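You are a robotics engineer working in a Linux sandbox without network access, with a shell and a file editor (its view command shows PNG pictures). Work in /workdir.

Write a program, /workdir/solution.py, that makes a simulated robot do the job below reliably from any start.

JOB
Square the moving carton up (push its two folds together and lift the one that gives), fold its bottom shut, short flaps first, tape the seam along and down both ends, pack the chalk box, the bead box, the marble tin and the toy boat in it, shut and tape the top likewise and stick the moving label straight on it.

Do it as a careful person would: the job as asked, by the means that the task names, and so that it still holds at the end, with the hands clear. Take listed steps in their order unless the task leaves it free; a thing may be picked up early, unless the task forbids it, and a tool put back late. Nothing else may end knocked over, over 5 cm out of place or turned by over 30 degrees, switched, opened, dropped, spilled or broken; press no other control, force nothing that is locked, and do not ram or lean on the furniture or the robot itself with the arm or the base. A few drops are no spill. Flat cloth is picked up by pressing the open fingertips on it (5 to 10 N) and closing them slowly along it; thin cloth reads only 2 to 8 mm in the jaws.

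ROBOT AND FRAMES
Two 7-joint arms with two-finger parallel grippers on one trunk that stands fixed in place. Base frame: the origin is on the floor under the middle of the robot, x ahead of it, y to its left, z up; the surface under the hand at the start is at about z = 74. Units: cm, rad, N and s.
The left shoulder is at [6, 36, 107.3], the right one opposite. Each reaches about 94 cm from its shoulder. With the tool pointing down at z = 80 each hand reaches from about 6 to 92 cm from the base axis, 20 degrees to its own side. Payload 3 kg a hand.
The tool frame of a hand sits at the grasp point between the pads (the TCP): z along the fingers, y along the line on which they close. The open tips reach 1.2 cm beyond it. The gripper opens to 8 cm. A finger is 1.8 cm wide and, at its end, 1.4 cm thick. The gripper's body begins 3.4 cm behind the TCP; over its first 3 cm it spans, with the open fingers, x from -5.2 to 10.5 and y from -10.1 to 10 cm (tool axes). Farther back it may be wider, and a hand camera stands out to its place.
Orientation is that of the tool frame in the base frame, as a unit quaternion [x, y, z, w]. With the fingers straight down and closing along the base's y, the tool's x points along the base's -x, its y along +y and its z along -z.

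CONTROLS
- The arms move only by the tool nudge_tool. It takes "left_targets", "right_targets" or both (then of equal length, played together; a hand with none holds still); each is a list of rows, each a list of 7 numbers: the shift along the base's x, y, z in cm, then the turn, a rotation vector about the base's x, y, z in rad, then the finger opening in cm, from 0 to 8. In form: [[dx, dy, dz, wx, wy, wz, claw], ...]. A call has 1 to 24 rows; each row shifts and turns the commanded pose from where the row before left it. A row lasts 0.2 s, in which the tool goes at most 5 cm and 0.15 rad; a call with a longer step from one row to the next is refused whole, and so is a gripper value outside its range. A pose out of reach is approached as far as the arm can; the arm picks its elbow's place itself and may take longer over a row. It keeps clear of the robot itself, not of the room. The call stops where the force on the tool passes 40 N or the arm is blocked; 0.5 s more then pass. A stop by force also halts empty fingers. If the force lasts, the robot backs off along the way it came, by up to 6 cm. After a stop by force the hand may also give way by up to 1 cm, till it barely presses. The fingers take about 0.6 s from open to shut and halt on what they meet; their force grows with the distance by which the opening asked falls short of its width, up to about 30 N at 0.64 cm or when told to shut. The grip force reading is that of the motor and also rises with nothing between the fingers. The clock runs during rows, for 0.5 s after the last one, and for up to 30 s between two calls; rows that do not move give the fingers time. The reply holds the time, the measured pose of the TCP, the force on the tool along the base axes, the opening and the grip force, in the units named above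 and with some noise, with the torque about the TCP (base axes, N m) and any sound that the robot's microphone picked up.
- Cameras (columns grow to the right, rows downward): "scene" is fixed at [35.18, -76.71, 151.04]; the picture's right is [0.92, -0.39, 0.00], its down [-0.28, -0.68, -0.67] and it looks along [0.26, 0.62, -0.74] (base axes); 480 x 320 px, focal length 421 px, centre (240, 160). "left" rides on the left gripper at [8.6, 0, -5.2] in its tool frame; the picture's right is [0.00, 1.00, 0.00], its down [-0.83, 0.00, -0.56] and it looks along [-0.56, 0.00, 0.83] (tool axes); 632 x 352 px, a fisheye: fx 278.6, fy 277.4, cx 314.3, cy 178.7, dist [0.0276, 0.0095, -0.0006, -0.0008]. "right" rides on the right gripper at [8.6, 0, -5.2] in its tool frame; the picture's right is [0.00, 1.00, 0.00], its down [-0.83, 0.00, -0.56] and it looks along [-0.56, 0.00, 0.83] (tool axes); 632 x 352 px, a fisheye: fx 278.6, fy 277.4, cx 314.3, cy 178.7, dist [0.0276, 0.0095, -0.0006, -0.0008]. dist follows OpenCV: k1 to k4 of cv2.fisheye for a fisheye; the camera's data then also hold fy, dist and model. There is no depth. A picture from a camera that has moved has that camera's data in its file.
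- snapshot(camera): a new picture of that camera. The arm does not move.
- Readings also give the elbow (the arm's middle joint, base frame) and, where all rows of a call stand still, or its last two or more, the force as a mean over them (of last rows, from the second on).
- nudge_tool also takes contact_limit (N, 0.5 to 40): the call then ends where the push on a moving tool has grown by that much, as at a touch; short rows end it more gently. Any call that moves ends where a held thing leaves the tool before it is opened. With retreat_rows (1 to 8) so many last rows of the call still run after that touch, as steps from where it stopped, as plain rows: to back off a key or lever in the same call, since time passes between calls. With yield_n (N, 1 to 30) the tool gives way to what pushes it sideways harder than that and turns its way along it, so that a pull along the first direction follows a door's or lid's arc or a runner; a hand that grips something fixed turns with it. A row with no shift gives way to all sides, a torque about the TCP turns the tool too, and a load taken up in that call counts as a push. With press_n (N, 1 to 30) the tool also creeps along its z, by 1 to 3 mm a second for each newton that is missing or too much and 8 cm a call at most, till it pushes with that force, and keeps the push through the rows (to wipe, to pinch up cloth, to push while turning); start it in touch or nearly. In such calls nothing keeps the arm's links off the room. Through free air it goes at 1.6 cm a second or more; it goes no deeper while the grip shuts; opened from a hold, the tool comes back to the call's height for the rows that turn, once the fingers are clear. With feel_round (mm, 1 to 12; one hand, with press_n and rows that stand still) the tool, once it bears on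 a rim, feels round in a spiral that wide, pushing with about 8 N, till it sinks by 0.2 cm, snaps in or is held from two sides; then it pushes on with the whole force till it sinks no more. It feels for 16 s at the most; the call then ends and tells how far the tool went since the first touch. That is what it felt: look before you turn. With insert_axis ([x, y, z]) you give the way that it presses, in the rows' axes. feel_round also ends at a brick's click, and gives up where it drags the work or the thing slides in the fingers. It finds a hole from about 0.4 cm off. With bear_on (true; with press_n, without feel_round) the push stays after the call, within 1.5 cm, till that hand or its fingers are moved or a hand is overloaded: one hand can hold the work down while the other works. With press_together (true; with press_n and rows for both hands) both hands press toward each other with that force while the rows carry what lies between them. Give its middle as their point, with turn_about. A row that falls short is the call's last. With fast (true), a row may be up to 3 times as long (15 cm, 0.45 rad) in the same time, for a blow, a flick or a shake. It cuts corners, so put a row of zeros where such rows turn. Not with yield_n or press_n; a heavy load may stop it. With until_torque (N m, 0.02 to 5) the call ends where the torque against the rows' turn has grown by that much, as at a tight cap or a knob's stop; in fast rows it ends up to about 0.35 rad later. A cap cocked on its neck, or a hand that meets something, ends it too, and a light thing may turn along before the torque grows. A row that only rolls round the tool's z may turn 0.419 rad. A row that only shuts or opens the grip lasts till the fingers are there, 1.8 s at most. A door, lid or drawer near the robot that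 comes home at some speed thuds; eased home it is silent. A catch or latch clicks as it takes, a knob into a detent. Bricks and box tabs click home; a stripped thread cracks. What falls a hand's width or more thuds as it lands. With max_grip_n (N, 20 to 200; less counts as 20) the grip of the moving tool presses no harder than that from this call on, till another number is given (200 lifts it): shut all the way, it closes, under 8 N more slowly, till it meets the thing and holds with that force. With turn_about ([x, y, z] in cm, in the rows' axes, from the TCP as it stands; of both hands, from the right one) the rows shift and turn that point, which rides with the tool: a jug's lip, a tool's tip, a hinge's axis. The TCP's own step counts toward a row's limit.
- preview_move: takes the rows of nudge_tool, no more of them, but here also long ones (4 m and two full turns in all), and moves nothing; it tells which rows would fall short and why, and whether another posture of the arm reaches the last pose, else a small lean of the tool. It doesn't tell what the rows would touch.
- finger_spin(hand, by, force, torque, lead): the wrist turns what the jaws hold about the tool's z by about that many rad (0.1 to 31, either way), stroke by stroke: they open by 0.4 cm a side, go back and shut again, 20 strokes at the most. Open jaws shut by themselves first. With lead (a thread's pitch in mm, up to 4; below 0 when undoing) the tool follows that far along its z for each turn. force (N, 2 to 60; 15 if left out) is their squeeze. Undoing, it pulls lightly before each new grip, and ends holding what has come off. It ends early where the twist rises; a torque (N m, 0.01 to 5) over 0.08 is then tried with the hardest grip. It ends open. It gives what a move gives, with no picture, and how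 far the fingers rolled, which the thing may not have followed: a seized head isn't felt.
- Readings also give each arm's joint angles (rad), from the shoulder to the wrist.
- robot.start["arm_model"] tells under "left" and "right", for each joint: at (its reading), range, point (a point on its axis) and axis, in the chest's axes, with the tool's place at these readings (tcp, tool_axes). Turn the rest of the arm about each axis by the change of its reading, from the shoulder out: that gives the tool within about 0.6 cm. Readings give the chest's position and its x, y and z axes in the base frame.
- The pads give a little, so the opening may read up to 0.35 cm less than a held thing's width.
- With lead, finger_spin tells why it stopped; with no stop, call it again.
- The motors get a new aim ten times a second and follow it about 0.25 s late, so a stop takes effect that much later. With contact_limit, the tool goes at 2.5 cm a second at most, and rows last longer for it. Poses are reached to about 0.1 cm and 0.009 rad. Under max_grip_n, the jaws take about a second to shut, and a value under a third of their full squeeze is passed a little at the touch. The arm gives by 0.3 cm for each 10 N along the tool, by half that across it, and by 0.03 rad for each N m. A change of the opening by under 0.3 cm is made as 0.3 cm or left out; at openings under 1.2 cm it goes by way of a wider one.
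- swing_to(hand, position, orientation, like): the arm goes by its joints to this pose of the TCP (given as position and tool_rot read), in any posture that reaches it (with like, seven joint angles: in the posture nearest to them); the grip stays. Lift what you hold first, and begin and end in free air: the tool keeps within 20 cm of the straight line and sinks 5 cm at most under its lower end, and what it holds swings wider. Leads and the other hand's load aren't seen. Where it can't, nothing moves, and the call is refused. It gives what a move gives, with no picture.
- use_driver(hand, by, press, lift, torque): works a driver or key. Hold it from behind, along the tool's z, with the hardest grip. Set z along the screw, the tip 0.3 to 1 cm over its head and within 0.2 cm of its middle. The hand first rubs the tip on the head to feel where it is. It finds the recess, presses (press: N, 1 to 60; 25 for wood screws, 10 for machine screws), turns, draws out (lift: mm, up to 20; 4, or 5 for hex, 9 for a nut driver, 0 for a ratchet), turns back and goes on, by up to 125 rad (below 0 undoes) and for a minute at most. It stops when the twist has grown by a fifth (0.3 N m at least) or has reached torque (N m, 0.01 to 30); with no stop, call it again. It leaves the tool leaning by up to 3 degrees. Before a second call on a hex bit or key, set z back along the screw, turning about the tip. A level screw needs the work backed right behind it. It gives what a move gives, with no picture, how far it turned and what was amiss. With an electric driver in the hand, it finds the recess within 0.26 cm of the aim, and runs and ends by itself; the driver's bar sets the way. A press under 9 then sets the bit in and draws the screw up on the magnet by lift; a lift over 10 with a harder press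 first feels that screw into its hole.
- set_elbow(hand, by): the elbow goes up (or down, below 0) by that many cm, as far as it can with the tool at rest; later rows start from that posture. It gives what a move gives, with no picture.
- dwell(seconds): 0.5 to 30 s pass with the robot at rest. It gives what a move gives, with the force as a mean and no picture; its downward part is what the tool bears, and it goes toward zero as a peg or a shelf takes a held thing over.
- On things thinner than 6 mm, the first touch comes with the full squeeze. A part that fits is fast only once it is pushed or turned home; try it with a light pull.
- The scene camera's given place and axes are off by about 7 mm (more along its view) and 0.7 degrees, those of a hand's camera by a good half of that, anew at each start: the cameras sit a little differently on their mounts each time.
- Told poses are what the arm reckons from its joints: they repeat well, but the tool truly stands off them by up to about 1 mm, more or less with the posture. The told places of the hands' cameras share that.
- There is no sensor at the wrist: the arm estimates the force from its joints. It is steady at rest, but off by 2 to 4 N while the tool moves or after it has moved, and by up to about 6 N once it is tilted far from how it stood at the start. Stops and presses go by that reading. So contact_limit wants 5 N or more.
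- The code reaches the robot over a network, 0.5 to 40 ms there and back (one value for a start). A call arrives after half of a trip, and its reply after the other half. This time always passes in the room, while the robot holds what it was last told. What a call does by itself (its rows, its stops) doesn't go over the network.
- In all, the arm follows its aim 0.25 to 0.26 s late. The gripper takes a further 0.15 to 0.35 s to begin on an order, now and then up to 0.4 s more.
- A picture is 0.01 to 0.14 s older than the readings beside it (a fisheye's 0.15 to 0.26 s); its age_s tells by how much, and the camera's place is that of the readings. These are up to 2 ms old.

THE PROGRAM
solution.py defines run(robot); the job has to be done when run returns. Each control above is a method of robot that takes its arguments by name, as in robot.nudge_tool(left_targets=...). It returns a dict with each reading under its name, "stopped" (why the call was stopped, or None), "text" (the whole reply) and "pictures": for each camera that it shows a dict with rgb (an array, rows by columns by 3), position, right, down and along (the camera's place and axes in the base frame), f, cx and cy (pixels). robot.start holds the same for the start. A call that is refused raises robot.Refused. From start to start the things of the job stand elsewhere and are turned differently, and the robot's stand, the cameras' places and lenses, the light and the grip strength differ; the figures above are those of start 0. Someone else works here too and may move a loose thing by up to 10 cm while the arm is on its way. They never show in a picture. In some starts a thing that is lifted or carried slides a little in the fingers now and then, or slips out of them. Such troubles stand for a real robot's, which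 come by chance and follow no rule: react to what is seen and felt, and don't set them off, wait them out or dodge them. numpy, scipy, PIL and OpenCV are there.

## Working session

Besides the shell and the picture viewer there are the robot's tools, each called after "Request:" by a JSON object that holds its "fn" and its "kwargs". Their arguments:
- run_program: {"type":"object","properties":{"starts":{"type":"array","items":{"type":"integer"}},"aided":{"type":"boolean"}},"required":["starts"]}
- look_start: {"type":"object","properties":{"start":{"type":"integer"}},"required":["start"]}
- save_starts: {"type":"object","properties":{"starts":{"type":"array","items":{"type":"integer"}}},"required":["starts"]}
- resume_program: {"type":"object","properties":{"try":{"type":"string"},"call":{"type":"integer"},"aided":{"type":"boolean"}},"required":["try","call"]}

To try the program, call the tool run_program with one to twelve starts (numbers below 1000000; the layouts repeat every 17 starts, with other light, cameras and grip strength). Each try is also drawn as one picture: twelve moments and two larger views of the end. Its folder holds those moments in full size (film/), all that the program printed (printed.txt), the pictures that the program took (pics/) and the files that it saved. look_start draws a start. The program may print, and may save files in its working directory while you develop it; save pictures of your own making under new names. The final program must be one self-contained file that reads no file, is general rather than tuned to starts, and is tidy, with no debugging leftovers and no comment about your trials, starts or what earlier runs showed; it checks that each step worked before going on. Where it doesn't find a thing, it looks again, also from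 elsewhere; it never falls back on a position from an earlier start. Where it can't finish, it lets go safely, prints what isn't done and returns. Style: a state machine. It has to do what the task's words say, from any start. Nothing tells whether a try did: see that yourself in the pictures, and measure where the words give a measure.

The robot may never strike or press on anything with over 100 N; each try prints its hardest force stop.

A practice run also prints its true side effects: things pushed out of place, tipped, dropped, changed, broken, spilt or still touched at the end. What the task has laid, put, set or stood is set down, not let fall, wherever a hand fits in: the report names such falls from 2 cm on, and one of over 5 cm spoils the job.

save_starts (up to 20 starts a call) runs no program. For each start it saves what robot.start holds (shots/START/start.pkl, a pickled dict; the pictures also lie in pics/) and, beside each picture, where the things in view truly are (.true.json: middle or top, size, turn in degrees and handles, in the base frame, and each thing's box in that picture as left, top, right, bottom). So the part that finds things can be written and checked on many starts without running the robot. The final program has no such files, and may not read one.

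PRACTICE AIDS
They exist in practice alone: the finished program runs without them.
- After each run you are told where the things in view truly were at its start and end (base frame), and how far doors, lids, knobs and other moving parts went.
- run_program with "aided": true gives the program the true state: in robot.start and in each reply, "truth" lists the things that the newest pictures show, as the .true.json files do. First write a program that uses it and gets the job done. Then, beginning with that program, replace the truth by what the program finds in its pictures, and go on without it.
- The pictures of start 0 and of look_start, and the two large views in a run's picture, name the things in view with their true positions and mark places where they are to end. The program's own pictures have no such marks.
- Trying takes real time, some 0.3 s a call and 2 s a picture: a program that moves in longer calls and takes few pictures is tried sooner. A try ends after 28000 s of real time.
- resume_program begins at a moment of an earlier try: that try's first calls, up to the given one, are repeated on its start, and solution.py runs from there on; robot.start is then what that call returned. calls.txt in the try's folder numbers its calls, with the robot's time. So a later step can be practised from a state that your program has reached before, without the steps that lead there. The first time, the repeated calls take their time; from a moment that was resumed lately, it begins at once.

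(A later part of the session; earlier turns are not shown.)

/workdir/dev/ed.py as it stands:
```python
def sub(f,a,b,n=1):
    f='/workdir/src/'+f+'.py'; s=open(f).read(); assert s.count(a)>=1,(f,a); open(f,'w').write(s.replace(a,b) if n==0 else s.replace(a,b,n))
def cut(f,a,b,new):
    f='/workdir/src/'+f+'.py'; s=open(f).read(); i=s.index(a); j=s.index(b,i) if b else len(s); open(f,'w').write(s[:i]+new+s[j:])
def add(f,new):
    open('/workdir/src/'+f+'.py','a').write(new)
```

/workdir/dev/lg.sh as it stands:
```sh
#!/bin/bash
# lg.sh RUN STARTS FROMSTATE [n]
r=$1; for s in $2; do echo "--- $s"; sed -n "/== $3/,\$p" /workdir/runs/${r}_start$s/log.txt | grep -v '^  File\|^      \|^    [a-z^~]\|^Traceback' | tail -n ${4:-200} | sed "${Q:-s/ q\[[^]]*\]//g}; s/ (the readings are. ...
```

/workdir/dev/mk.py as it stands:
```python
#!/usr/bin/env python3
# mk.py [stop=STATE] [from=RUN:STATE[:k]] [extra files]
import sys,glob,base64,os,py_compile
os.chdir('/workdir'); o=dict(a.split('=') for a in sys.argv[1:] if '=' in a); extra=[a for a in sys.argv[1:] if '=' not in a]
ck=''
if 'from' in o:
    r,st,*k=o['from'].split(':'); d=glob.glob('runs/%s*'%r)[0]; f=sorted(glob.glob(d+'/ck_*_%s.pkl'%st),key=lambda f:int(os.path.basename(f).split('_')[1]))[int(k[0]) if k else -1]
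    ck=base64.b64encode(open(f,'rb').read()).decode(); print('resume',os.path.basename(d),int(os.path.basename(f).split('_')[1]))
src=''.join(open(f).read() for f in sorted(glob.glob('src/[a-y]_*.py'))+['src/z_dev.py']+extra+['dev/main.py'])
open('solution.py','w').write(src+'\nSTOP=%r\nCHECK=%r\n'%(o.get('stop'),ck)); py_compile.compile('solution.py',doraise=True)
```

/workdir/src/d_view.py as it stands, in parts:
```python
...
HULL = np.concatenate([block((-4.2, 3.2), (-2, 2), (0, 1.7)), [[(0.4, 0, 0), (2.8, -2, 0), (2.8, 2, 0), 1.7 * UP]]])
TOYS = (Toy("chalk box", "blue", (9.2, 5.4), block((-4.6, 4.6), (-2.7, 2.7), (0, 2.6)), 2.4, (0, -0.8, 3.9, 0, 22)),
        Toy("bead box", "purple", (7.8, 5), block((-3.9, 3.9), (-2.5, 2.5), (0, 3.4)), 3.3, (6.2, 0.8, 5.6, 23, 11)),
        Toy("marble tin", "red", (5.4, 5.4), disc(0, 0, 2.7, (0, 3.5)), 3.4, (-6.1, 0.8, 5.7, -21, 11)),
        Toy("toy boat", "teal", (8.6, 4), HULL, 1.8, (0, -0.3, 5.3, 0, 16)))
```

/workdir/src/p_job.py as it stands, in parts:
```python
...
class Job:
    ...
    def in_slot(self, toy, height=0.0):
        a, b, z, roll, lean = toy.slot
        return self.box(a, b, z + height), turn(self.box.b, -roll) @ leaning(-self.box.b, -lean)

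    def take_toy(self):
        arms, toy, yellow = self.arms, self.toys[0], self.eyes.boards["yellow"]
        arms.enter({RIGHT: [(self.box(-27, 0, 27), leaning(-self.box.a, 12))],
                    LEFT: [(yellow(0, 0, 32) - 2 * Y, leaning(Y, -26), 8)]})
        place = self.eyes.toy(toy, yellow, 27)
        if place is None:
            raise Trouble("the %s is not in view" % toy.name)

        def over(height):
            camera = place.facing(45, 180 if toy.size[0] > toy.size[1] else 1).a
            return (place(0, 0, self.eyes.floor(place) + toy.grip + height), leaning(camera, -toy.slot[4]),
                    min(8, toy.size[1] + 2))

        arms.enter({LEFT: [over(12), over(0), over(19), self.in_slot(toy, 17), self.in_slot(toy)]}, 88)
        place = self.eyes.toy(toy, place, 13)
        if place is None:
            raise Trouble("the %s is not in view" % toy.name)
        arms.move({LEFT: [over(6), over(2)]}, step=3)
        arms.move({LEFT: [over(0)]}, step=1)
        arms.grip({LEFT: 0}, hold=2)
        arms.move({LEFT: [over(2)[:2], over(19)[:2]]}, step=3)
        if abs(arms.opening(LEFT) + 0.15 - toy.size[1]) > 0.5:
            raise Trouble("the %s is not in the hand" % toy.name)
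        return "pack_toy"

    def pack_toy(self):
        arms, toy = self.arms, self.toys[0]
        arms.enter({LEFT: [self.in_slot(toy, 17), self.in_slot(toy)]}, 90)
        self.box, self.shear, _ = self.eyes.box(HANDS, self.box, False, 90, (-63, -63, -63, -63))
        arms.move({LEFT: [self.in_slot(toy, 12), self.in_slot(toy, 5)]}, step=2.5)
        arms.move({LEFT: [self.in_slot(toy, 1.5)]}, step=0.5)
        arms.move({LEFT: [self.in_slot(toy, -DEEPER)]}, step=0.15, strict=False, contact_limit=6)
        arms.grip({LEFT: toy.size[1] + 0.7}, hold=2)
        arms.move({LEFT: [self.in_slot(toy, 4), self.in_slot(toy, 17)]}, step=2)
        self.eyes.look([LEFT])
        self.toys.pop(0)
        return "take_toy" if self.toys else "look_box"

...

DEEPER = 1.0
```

```bash
cd /workdir; dev/lg.sh 051 7 take_toy | grep -v '^   fit \[[^]]*\] 0...$' 
```

```text
--- 7
== take_toy 156 314s
#157 316s L[52.2 35.4 106.0] F[0.9 0.8 -0.2] o8.0 R[72.9 -26.6 101.0] F[1.0 -0.2 -0.9] o0.0 
   toy [63.6 29.5 -81.6]
   T chalk box {'centre': [63.7, 29.0, 76.4], 'yaw': 96.0, 'tilt': 0}
#159 318s L[63.6 29.5 89.5] F[0.0 -1.0 1.8] o7.4 
   toy [63.9 28.7 -84.1]
   T chalk box {'centre': [63.7, 29.0, 76.4], 'yaw': 96.0, 'tilt': 0}
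#161 320s L[63.8 28.7 79.4] F[-0.4 0.8 0.2] o7.4 
#162 321s L[63.8 28.8 77.5] F[-1.4 2.4 1.3] o7.4 
#163 322s L[63.9 28.8 77.5] F[-1.6 1.8 1.4] o5.4 
#164 324s L[63.8 28.8 96.4] F[0.7 1.6 1.1] o5.4 
== pack_toy 164 324s
#165 326s L[58.7 -3.4 94.8] F[0.2 0.9 0.1] o5.4 
   A bbf=90 btf=-64 bw=92 fbf=90 ftf=-63 ltf=-63 lw=88 rbf=90 rtf=-61 rw=88 ([64.3, 0.6, 79.2], -56.0, 90) [57.9, -3.6, 74.8]
#168 328s L[58.7 -3.6 82.8] F[-0.4 -0.7 1.7] o5.4 
#169 330s L[58.8 -3.5 79.4] F[0.1 0.4 0.1] o5.4 
#170 334s L[58.8 -3.5 76.8] F[0.0 -1.1 1.7] o5.4 
#171 336s L[58.8 -3.5 76.8] F[0.1 -1.3 2.2] o6.1 
#172 338s L[58.7 -3.5 94.8] F[1.0 0.0 1.6] o6.1 
   T chalk box {'centre': [59.0, -3.4, 75.7], 'yaw': 34.0, 'tilt': 0}
   T bead box {'centre': [51.8, 48.4, 76.8], 'yaw': 96.0, 'tilt': 0}
   T marble tin {'centre': [53.8, 38.4, 76.8], 'yaw': 9.0, 'tilt': 0}
   T toy boat {'centre': [61.6, 44.5, 77.0], 'yaw': 95.0, 'tilt': 0}
   A bbf=90 btf=-64 bw=92 fbf=90 ftf=-63 ltf=-63 lw=88 rtf=-61 rw=88 ([64.3, 0.6, 79.2], -56.0, 90) [57.9, -3.6, 74.8]
== take_toy 173 338s
#174 341s L[52.2 35.2 105.9] F[0.4 -0.2 1.0] o8.0 R[73.0 -26.7 101.1] F[-0.5 -1.8 -0.5] o0.0 
   toy [51.4 48.8 -83.1]
   T bead box {'centre': [51.8, 48.4, 76.8], 'yaw': 96.0, 'tilt': 0}
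#176 342s L[51.3 48.8 90.3] F[0.0 0.4 2.1] o7.0 
   toy [51.9 48.5 -83.4]
   T bead box {'centre': [51.8, 48.4, 76.8], 'yaw': 96.0, 'tilt': 0}
#178 344s L[51.8 48.5 80.3] F[-0.1 2.8 1.8] o7.0 
#179 345s L[51.8 48.5 78.3] F[-0.3 2.6 0.7] o7.0 
#180 347s L[51.8 48.5 78.3] F[-0.3 2.0 1.0] o4.9 
#181 349s L[51.8 48.5 97.3] F[0.9 1.3 -0.3] o4.9 
== pack_toy 181 349s
#182 352s L[54.0 0.8 96.5] F[-0.1 2.2 0.8] o4.9 
   A bbf=90 btf=-64 bw=92 fbf=90 ftf=-63 lbf=90 ltf=-63 lw=88 rtf=-61 ([64.3, 0.6, 79.2], -56.0, 90) [57.9, -3.6, 74.8]
#185 355s L[53.9 0.7 84.5] F[-1.2 1.6 1.2] o4.9 
#186 357s L[53.9 0.7 81.0] F[0.6 1.2 1.0] o4.9 
#187 361s L[53.9 0.7 78.7] F[-0.6 1.6 1.3] o4.9 stopped in row 17 (left hand): the force on the tool changed by as much as was asked; the commanded pose now lies on the row's line, as far along as the
#188 363s L[53.9 0.7 78.7] F[-1.6 2.3 1.4] o5.7 
#189 365s L[53.9 0.8 96.6] F[0.5 1.7 1.0] o5.7 
   T chalk box {'centre': [59.4, -3.8, 75.7], 'yaw': 34.0, 'tilt': 0}
   T bead box {'centre': [53.4, 1.4, 76.4], 'yaw': 33.0, 'tilt': 0}
   T marble tin {'centre': [53.8, 38.4, 76.8], 'yaw': 9.0, 'tilt': 0}
   T toy boat {'centre': [61.6, 44.5, 77.0], 'yaw': 95.0, 'tilt': 0}
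   A bbf=90 btf=-64 bw=92 fbf=90 ftf=-63 lbf=90 ltf=-63 lw=88 rtf=-61 ([64.3, 0.6, 79.2], -56.0, 90) [57.9, -3.6, 74.8]
== take_toy 190 365s
#191 368s L[52.2 35.4 106.0] F[0.7 2.7 0.8] o8.0 R[73.2 -26.6 101.1] F[0.8 0.0 -1.1] o0.0 
   toy [53.7 39.0 -31.0]
   T marble tin {'centre': [53.8, 38.4, 76.8], 'yaw': 9.0, 'tilt': 0}
#193 370s L[53.8 39.0 90.5] F[1.9 -0.2 0.9] o7.4 
   toy [53.8 38.5 -57.3]
   T marble tin {'centre': [53.8, 38.4, 76.8], 'yaw': 9.0, 'tilt': 0}
#195 371s L[53.7 38.4 80.5] F[0.4 0.1 1.2] o7.4 
#196 372s L[53.8 38.5 78.5] F[0.8 -0.5 1.3] o7.4 
#197 374s L[53.8 38.5 78.5] F[0.8 -0.1 1.3] o5.3 
#198 376s L[53.7 38.5 97.5] F[1.3 0.7 0.5] o5.3 
== pack_toy 198 376s
#199 379s L[60.8 -9.6 96.8] F[-0.9 0.5 0.9] o5.3 
   A bbf=90 btf=-64 bw=92 fbf=90 ftf=-63 ltf=-63 rbf=90 rtf=-61 rw=88 ([64.3, 0.6, 79.2], -56.0, 90) [57.9, -3.6, 74.8]
#202 381s L[61.0 -9.7 84.8] F[0.1 0.4 1.4] o5.3 
#203 383s L[60.9 -9.8 81.2] F[0.4 -1.1 0.7] o5.3 
#204 386s L[61.0 -9.9 79.7] F[0.2 -0.2 0.9] o5.3 stopped in row 13 (left hand): the force on the tool changed by as much as was asked; the commanded pose now lies on the row's line, as far along as th
#205 388s L[61.0 -9.7 79.8] F[-0.9 -1.0 4.9] o6.1 
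#206 390s L[61.0 -9.7 96.7] F[0.2 -1.1 0.7] o6.1 
   T chalk box {'centre': [59.2, -3.4, 75.7], 'yaw': 34.0, 'tilt': 0}
   T bead box {'centre': [53.4, 1.4, 76.4], 'yaw': 32.0, 'tilt': 0}
   T marble tin {'centre': [61.6, -10.8, 76.5], 'yaw': -4.0, 'tilt': 0}
   T toy boat {'centre': [61.6, 44.5, 77.0], 'yaw': 95.0, 'tilt': 0}
   A bbf=90 btf=-64 bw=92 fbf=90 ftf=-63 ltf=-63 rbf=90 rtf=-61 rw=88 ([64.4, 0.5, 79.3], -56.0, 90) [58.0, -3.8, 74.8]
== take_toy 207 390s
#208 392s L[52.2 35.4 106.0] F[-1.0 0.9 0.5] o8.0 R[73.1 -27.0 101.1] F[0.5 0.9 -1.3] o0.0 
   toy [61.0 44.7 95.6]
   T toy boat {'centre': [61.6, 44.5, 77.0], 'yaw': 95.0, 'tilt': 0}
#210 394s L[61.0 44.8 88.9] F[-0.2 -0.8 -0.1] o6.0 
   toy [61.9 43.6 94.7]
   T toy boat {'centre': [61.6, 44.5, 77.0], 'yaw': 95.0, 'tilt': 0}
#212 396s L[61.9 43.8 78.9] F[-0.1 1.3 1.3] o6.0 
#213 397s L[61.9 43.6 76.9] F[0.2 -0.3 -0.7] o6.0 
#214 399s L[61.9 43.6 76.9] F[0.0 -0.1 -0.7] o3.9 
#215 401s L[61.9 43.6 95.9] F[0.5 1.0 0.5] o3.9 
== pack_toy 215 401s
#216 404s L[58.5 -4.1 96.3] F[-0.3 -0.2 -0.7] o3.9 
   A bbf=90 btf=-64 bw=92 fbf=90 ftf=-63 ltf=-63 lw=88 rbf=90 rtf=-61 rw=88 ([64.4, 0.5, 79.3], -56.0, 90) False
#219 406s L[58.4 -4.2 84.3] F[-0.5 -0.2 0.6] o3.9 
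#220 408s L[58.4 -4.2 80.8] F[0.0 0.2 1.1] o3.9 
#221 411s L[58.5 -4.2 78.8] F[-0.3 -1.3 3.6] o3.9 stopped in row 16 (left hand): the force on the tool changed by as much as was asked; the commanded pose now lies on the row's line, as far along as t
#222 413s L[58.5 -4.2 78.8] F[-0.2 -1.3 3.3] o4.7 
#223 415s L[58.5 -4.2 96.3] F[0.4 0.0 1.0] o4.7 
   T chalk box {'centre': [59.2, -3.4, 75.7], 'yaw': 34.0, 'tilt': 0}
   T bead box {'centre': [53.4, 1.4, 76.4], 'yaw': 32.0, 'tilt': 0}
   T marble tin {'centre': [61.6, -10.8, 76.5], 'yaw': -4.0, 'tilt': 0}
   T toy boat {'centre': [59.2, -3.6, 78.9], 'yaw': 35.0, 'tilt': 0}
   A bbf=90 btf=-64 bw=92 fbf=90 ftf=-63 ltf=-63 lw=88 rbf=90 rtf=-61 rw=88 ([64.4, 0.5, 79.2], -56.0, 90) False
== look_box 224 415s
#225 418s L[51.0 6.4 105.7] F[1.3 0.5 -0.8] o0.0 R[65.6 -15.2 105.8] F[0.5 -0.1 0.5] o0.0 
   A btf=-64 bw=92 ftf=-63 lbf=90 ltf=-63 lw=88 rbf=90 rtf=-61 rw=88 ([64.4, 0.5, 79.2], -56.0, 90) [58.0, -3.8, 74.8]
== fold_short 227 418s
```

```bash
cd /workdir; python3 - <<'E'
exec(open('dev/ed.py').read())
sub('d_view','(0, -0.8, 3.9, 0, 22)','(0, -0.8, 2.95, 0, 22)')
sub('d_view','(6.2, 0.8, 5.6, 23, 11)','(6.2, 0.8, 4.9, 23, 11)')
sub('d_view','(-6.1, 0.8, 5.7, -21, 11)','(-6.1, 0.8, 5.2, -21, 11)')
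sub('d_view','(0, -0.3, 5.3, 0, 16)','(0, -0.3, 4.85, 0, 16)')
sub('p_job','self.in_slot(toy, -DEEPER)','self.in_slot(toy)')
sub('p_job','self.in_slot(toy, 1.5)','self.in_slot(toy, 2)')
sub('p_job','self.in_slot(toy, 5)]}','self.in_slot(toy, 5.5)]}')
sub('p_job','''

DEEPER = 1.0
''','')
E
python3 dev/mk.py from=051_start7:fold_short
```

```text
resume 051_start7 227
```

Request:
{"fn": "resume_program", "kwargs": {"try": "051_start7", "call": 227, "aided": true}}

```text
start 7: the program ran to its end; ended at 473 s after 29 calls; force stops 0; side effects: carton back top is still touched; tape gun is still touched; carton front top is still touched; picture: runs/052_start7/film.png
truly, at the start (base frame, cm): moving carton middle [47.8, 3.0, 74.2], turned -80.0 degrees; chalk box middle [63.7, 28.8, 76.4], turned 96.0 degrees; moving carton inside top [43.4, 2.3, 81.8], turned -80.0 degrees; bead box middle [51.7, 48.1, 76.8], turned 96.0 degrees; marble tin middle [53.7, 38.1, 76.8], turned 9.0 degrees; toy boat middle [61.4, 44.2, 77.0], turned 95.0 degrees; moving label middle [59.0, -47.7, 82.6], turned -88.0 degrees; small yellow play board middle [52.6, 36.6, 74.5], turned 9.0 degrees; moving carton back top flap middle [59.1, -10.2, 75.1], turned to 0.0 degrees (shut 90.0, open 0.0); moving carton leaflet middle [82.3, 5.7, 87.3], turned -92.0 degrees; moving carton back wall middle [50.4, -11.7, 75.1], turned to 178.0 degrees (shut 90.0, open 0.0); red tape gun middle [51.4, -31.6, 78.0], turned 2.0 degrees; moving carton left wall middle [47.2, 6.5, 74.8], turned to 2.0 degrees (shut 90.0, open 0.0); moving carton left bottom flap middle [38.9, 5.0, 74.8], turned to 0.0 degrees (shut 90.0, open 0.0); moving carton left top flap middle [55.6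, 7.9, 74.8], turned to 0.0 degrees (shut 90.0, open 0.0); moving carton front top flap middle [56.6, 4.5, 74.2], turned to 0.0 degrees (shut 90.0, open 0.0)
truly, at the end (base frame, cm): moving carton middle [60.8, 0.3, 79.3], turned -44.0 degrees; marble tin middle [57.7, -14.1, 76.5], turned 7.0 degrees; toy boat middle [55.0, -6.4, 78.9], turned 44.0 degrees; moving label middle [59.0, -47.7, 82.6], turned -88.0 degrees; moving carton left top flap middle [50.5, -0.2, 83.9], turned to 90.0 degrees (shut 90.0, open 0.0); moving carton front top flap middle [58.6, -2.1, 86.3], turned to 59.1 degrees (shut 90.0, open 0.0); red tape gun middle [51.1, -31.7, 103.1], turned 1.0 degrees; moving carton left wall middle [47.7, 2.4, 79.2], turned to 87.9 degrees (shut 90.0, open 0.0); moving carton back top flap middle [53.2, -8.4, 84.3], turned to 90.3 degrees (shut 90.0, open 0.0); moving carton right top flap middle [60.9, -10.7, 83.9], turned to 90.0 degrees (shut 90.0, open 0.0); moving carton back wall middle [50.5, -11.1, 79.2], turned to 92.1 degrees (shut 90.0, open 0.0); moving carton back bottom flap middle [53.2, -8.4, 74.2], turned to 89.9 degrees (shut 90.0, open 0.0); moving carton right bottom flap middle [60.9, -10.6, 74.6], turned to 89.7 degrees (shut 90.0, open 0.0); moving carton right wall middle [63.7, -13.2, 79.2], turned to 87.9 degrees (shut 90.0, open 0.0); moving carton leaflet middle [82.4, 5.7, 87.3], turned -92.0 degrees; small brown play board middle [51.8, -40.1, 74.5], turned -88.0 degrees
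truly, parts that move: moving carton back top flap turns from 90 (shut) to 0 (open) degrees: 0 at the start, -64.4 to 90.3 on the way, 90.3 at the end; moving carton back wall turns from 90 (shut) to 0 (open) degrees: 178 at the start, 92.1 to 178 on the way, 92.1 at the end; moving carton left wall turns from 90 (shut) to 0 (open) degrees: 2 at the start, 2 to 87.9 on the way, 87.9 at the end; moving carton left bottom flap turns from 90 (shut) to 0 (open) degrees: 0 at the start, 0 to 89.7 on the way, 89.7 at the end; moving carton left top flap turns from 90 (shut) to 0 (open) degrees: 0 at the start, -66.7 to 110.5 on the way, 90 at the end; moving carton front top flap turns from 90 (shut) to 0 (open) degrees: 0 at the start, -63.4 to 89 on the way, 59.1 at the end; moving carton right top flap turns from 90 (shut) to 0 (open) degrees: -61 at the start, -61 to 106.4 on the way, 90 at the end; moving carton right wall turns from 90 (shut) to 0 (open) degrees: 87.9 at the start, 87.9 to 87.9 on the way, 87.9 at the end
```

```bash
cd /workdir; dev/lg.sh 052 7 fold_short
```

```text
--- 7
== fold_short 227 418s
#228 420s L[46.7 13.1 87.4] F[-2.3 1.7 0.7] o0.0 R[69.6 -21.1 87.6] F[0.3 -0.3 -0.2] o0.0 
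#229 425s L[54.3 1.6 84.1] F[1.5 -0.1 4.2] o0.0 R[61.9 -9.6 84.2] F[-1.3 5.2 4.4] o0.0 
#230 428s L[53.9 2.4 87.4] F[-0.8 1.5 1.3] o0.0 R[62.4 -10.3 87.5] F[1.4 -1.6 -0.8] o0.0 
#231 429s L[51.2 6.6 97.3] F[-0.5 0.0 1.5] o0.0 R[65.2 -14.5 97.6] F[0.1 -0.2 -0.4] o0.0 
   fit [58.1 -4.0 123.4 92.2 -27.7 69.0 -29.0 69.0] 0.74
   A bbf=90 btf=-64 bw=92 ftf=-63 lbf=90 ltf=56 lw=88 rbf=90 rtf=54 rw=88 ([64.4, 0.4, 79.3], -56.0, 90) [58.1, -3.9, 74.8]
== fold_long 233 429s
#234 432s L[72.3 5.5 99.4] F[-0.5 0.9 0.1] o0.0 R[54.6 -6.5 99.7] F[1.2 -0.2 -1.9] o8.0 
#235 433s L[72.3 5.5 87.5] F[0.2 0.0 0.2] o0.0 R[54.6 -6.5 89.8] F[-0.1 -1.0 0.1] o8.0 
#236 435s R[54.6 -6.5 85.3] F[0.1 -0.8 4.3] o8.0 
#237 438s L[61.1 -2.0 88.0] F[1.1 4.0 0.5] o0.0 
#238 442s R[44.0 -13.5 87.8] F[-0.2 0.7 -0.5] o0.0 
#239 443s L[60.5 -2.4 86.3] F[-5.8 2.6 9.1] o0.0 
#240 448s R[55.6 -5.8 86.5] F[1.8 1.5 4.4] o0.0 
#241 449s L[61.6 -1.6 89.9] F[-0.4 0.1 0.4] o0.0 R[54.7 -6.4 90.3] F[-1.1 -1.5 -1.4] o0.0 
#242 453s L[52.6 4.4 104.3] F[0.1 0.5 -1.1] o0.0 R[50.1 -34.1 112.1] F[0.6 0.1 -0.7] o0.0 
   fit [58.5 -3.9 125.1 91.9 46.4 68.2 46.9 71.4] 0.89
   A bbf=90 btf=19 bw=92 ftf=35 lbf=90 ltf=88 lw=88 rtf=87 rw=88 ([64.7, 0.7, 79.3], -55.0, 90) False
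== take_gun 243 453s
#244 457s R[46.6 -33.6 102.2] F[-1.3 -0.8 -0.6] o7.0 
   fit [46.2 -33.4 0.8] 0.76
   fit [38.5 -33.5 180.8] 0.64
   gun centre [51.2 -31.7 74.0] 0.8
   T red tape gun {'centre': [51.1, -31.5, 78.0], 'yaw': 1.0, 'tilt': 0, 'handles': [[41.7, -33.4, 78.0]]}
#246 460s R[44.9 -33.6 80.9] F[-2.3 -1.8 -2.9] o7.0 
#247 461s R[46.1 -33.5 78.1] F[-2.3 -0.6 -1.0] o7.0 
#248 463s R[46.1 -33.5 78.1] F[-1.9 0.3 -1.4] o2.2 
   fit [0.3 -0.2 1.6] 0.57
   gun err centre [0.3 -0.1 -0.2] handle [0.2 -0.0 0.0]
#250 467s R[46.1 -33.5 103.2] F[-1.7 -1.8 -5.9] o2.2 
   fit [0.3 -0.2 1.9] 0.47
   gun err centre [0.3 -0.1 -0.2] handle [0.3 -0.1 -0.0]
== tape 251 467s
#252 469s L[54.1 2.4 100.1] F[1.2 -1.9 2.3] o8.0 
#253 470s L[54.2 2.4 92.5] F[1.1 3.4 12.0] o8.0 
#254 471s L[54.1 2.4 87.2] F[-0.4 1.0 4.9] o8.0 
#255 473s L[54.1 2.4 85.8] F[1.2 0.1 8.3] o8.0 
REFUSED swing_to it found no way there; nothing moved
<run_path>.Trouble: the right arm found no way (it found no way there; nothing moved)
```

View /workdir/runs/052_start7/film.png

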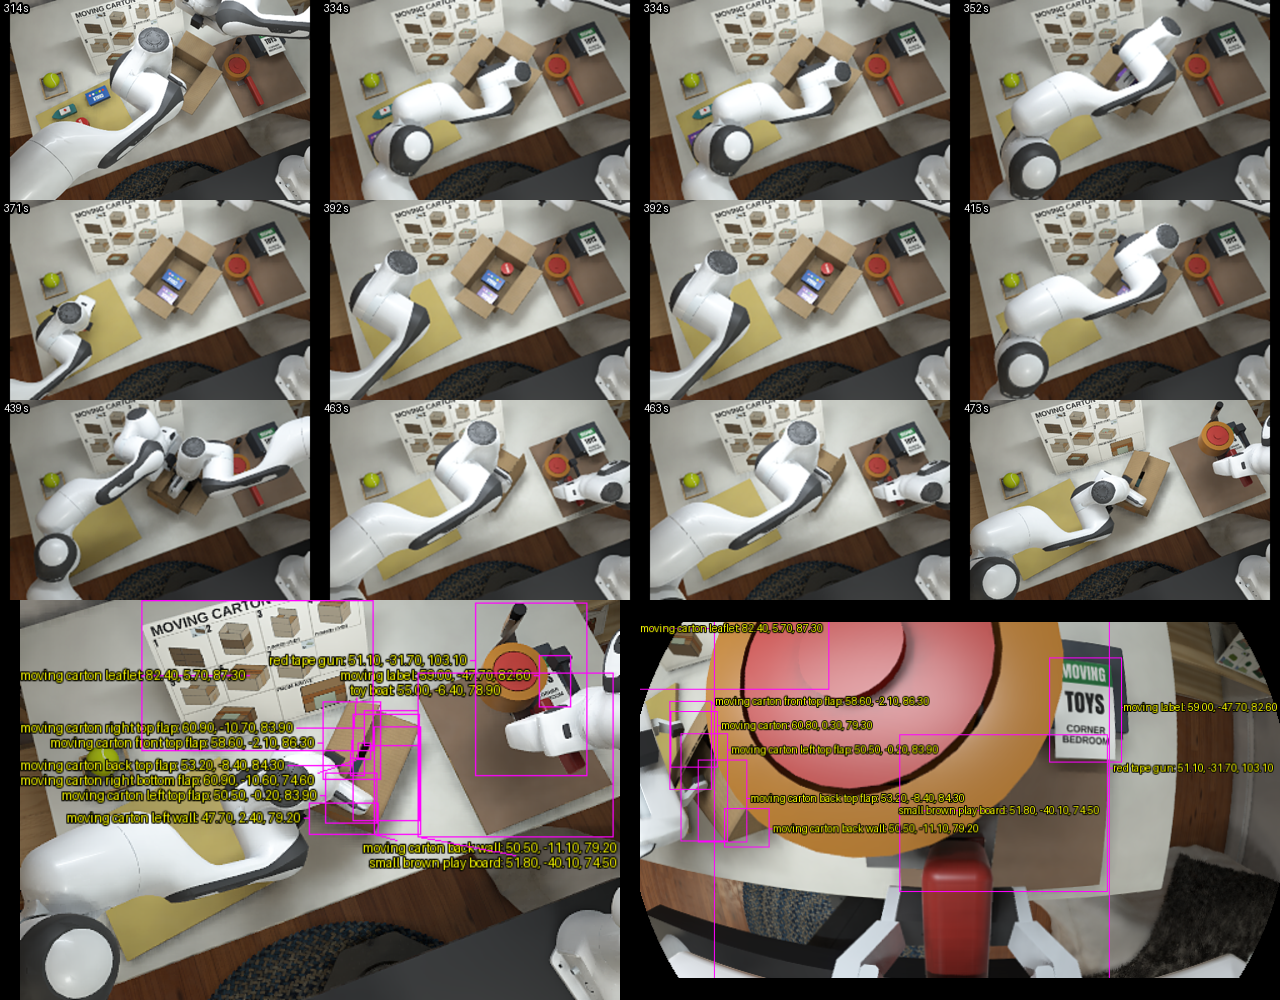

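```bash
cd /workdir; ls; ls src dev runs | head -120; wc -l src/*.py
```

```text
__pycache__
dev
pics
runs
shots
solution.py
src
start0
tmp
dev:
aided.py
base.py
clear.py
e1.py
e2.py
ed.py
g.py
lay.py
lg.sh
lib.py
main.py
mk.py
mk.sh
mont.py
r3.py
r4.py
r5.py
r6.py
reach1.py
reach2.py
t1.py
tools.py
x_peek.py

runs:
002_start1
003_start0
004_start0
005_start0
006_start5
007_start5
008_start5
009_start5
010_start5
011_start5
012_start5
013_start5
014_start5
015_start5
016_start5
017_start5
018_start5
019_start5
020_start5
021_start5
022_start5
023_start5
024_start5
025_start5
026_start5
027_start5
028_start5
029_start5
030_start5
031_start5
032_start5
033_start5
034_start5
035_start5
036_start5
037_start5
038_start5
039_start5
040_start5
041_start5
042_start17
042_start18
042_start19
042_start20
042_start21
042_start23
042_start24
042_start25
043_start0
043_start3
043_start8
043_start9
044_start0
044_start7
044_start8
044_start9
045_start0
045_start7
045_start8
045_start9
046_start0
046_start7
047_start7
048_start7
049_start7
050_start7
051_start7
052_start7

src:
a_geom.py
b_kin.py
c_arms.py
d_view.py
e_eyes.py
p_job.py
z_dev.py
  125 src/a_geom.py
  115 src/b_kin.py
  144 src/c_arms.py
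  298 src/d_view.py
  125 src/e_eyes.py
  412 src/p_job.py
   58 src/z_dev.py
 1277 total
```

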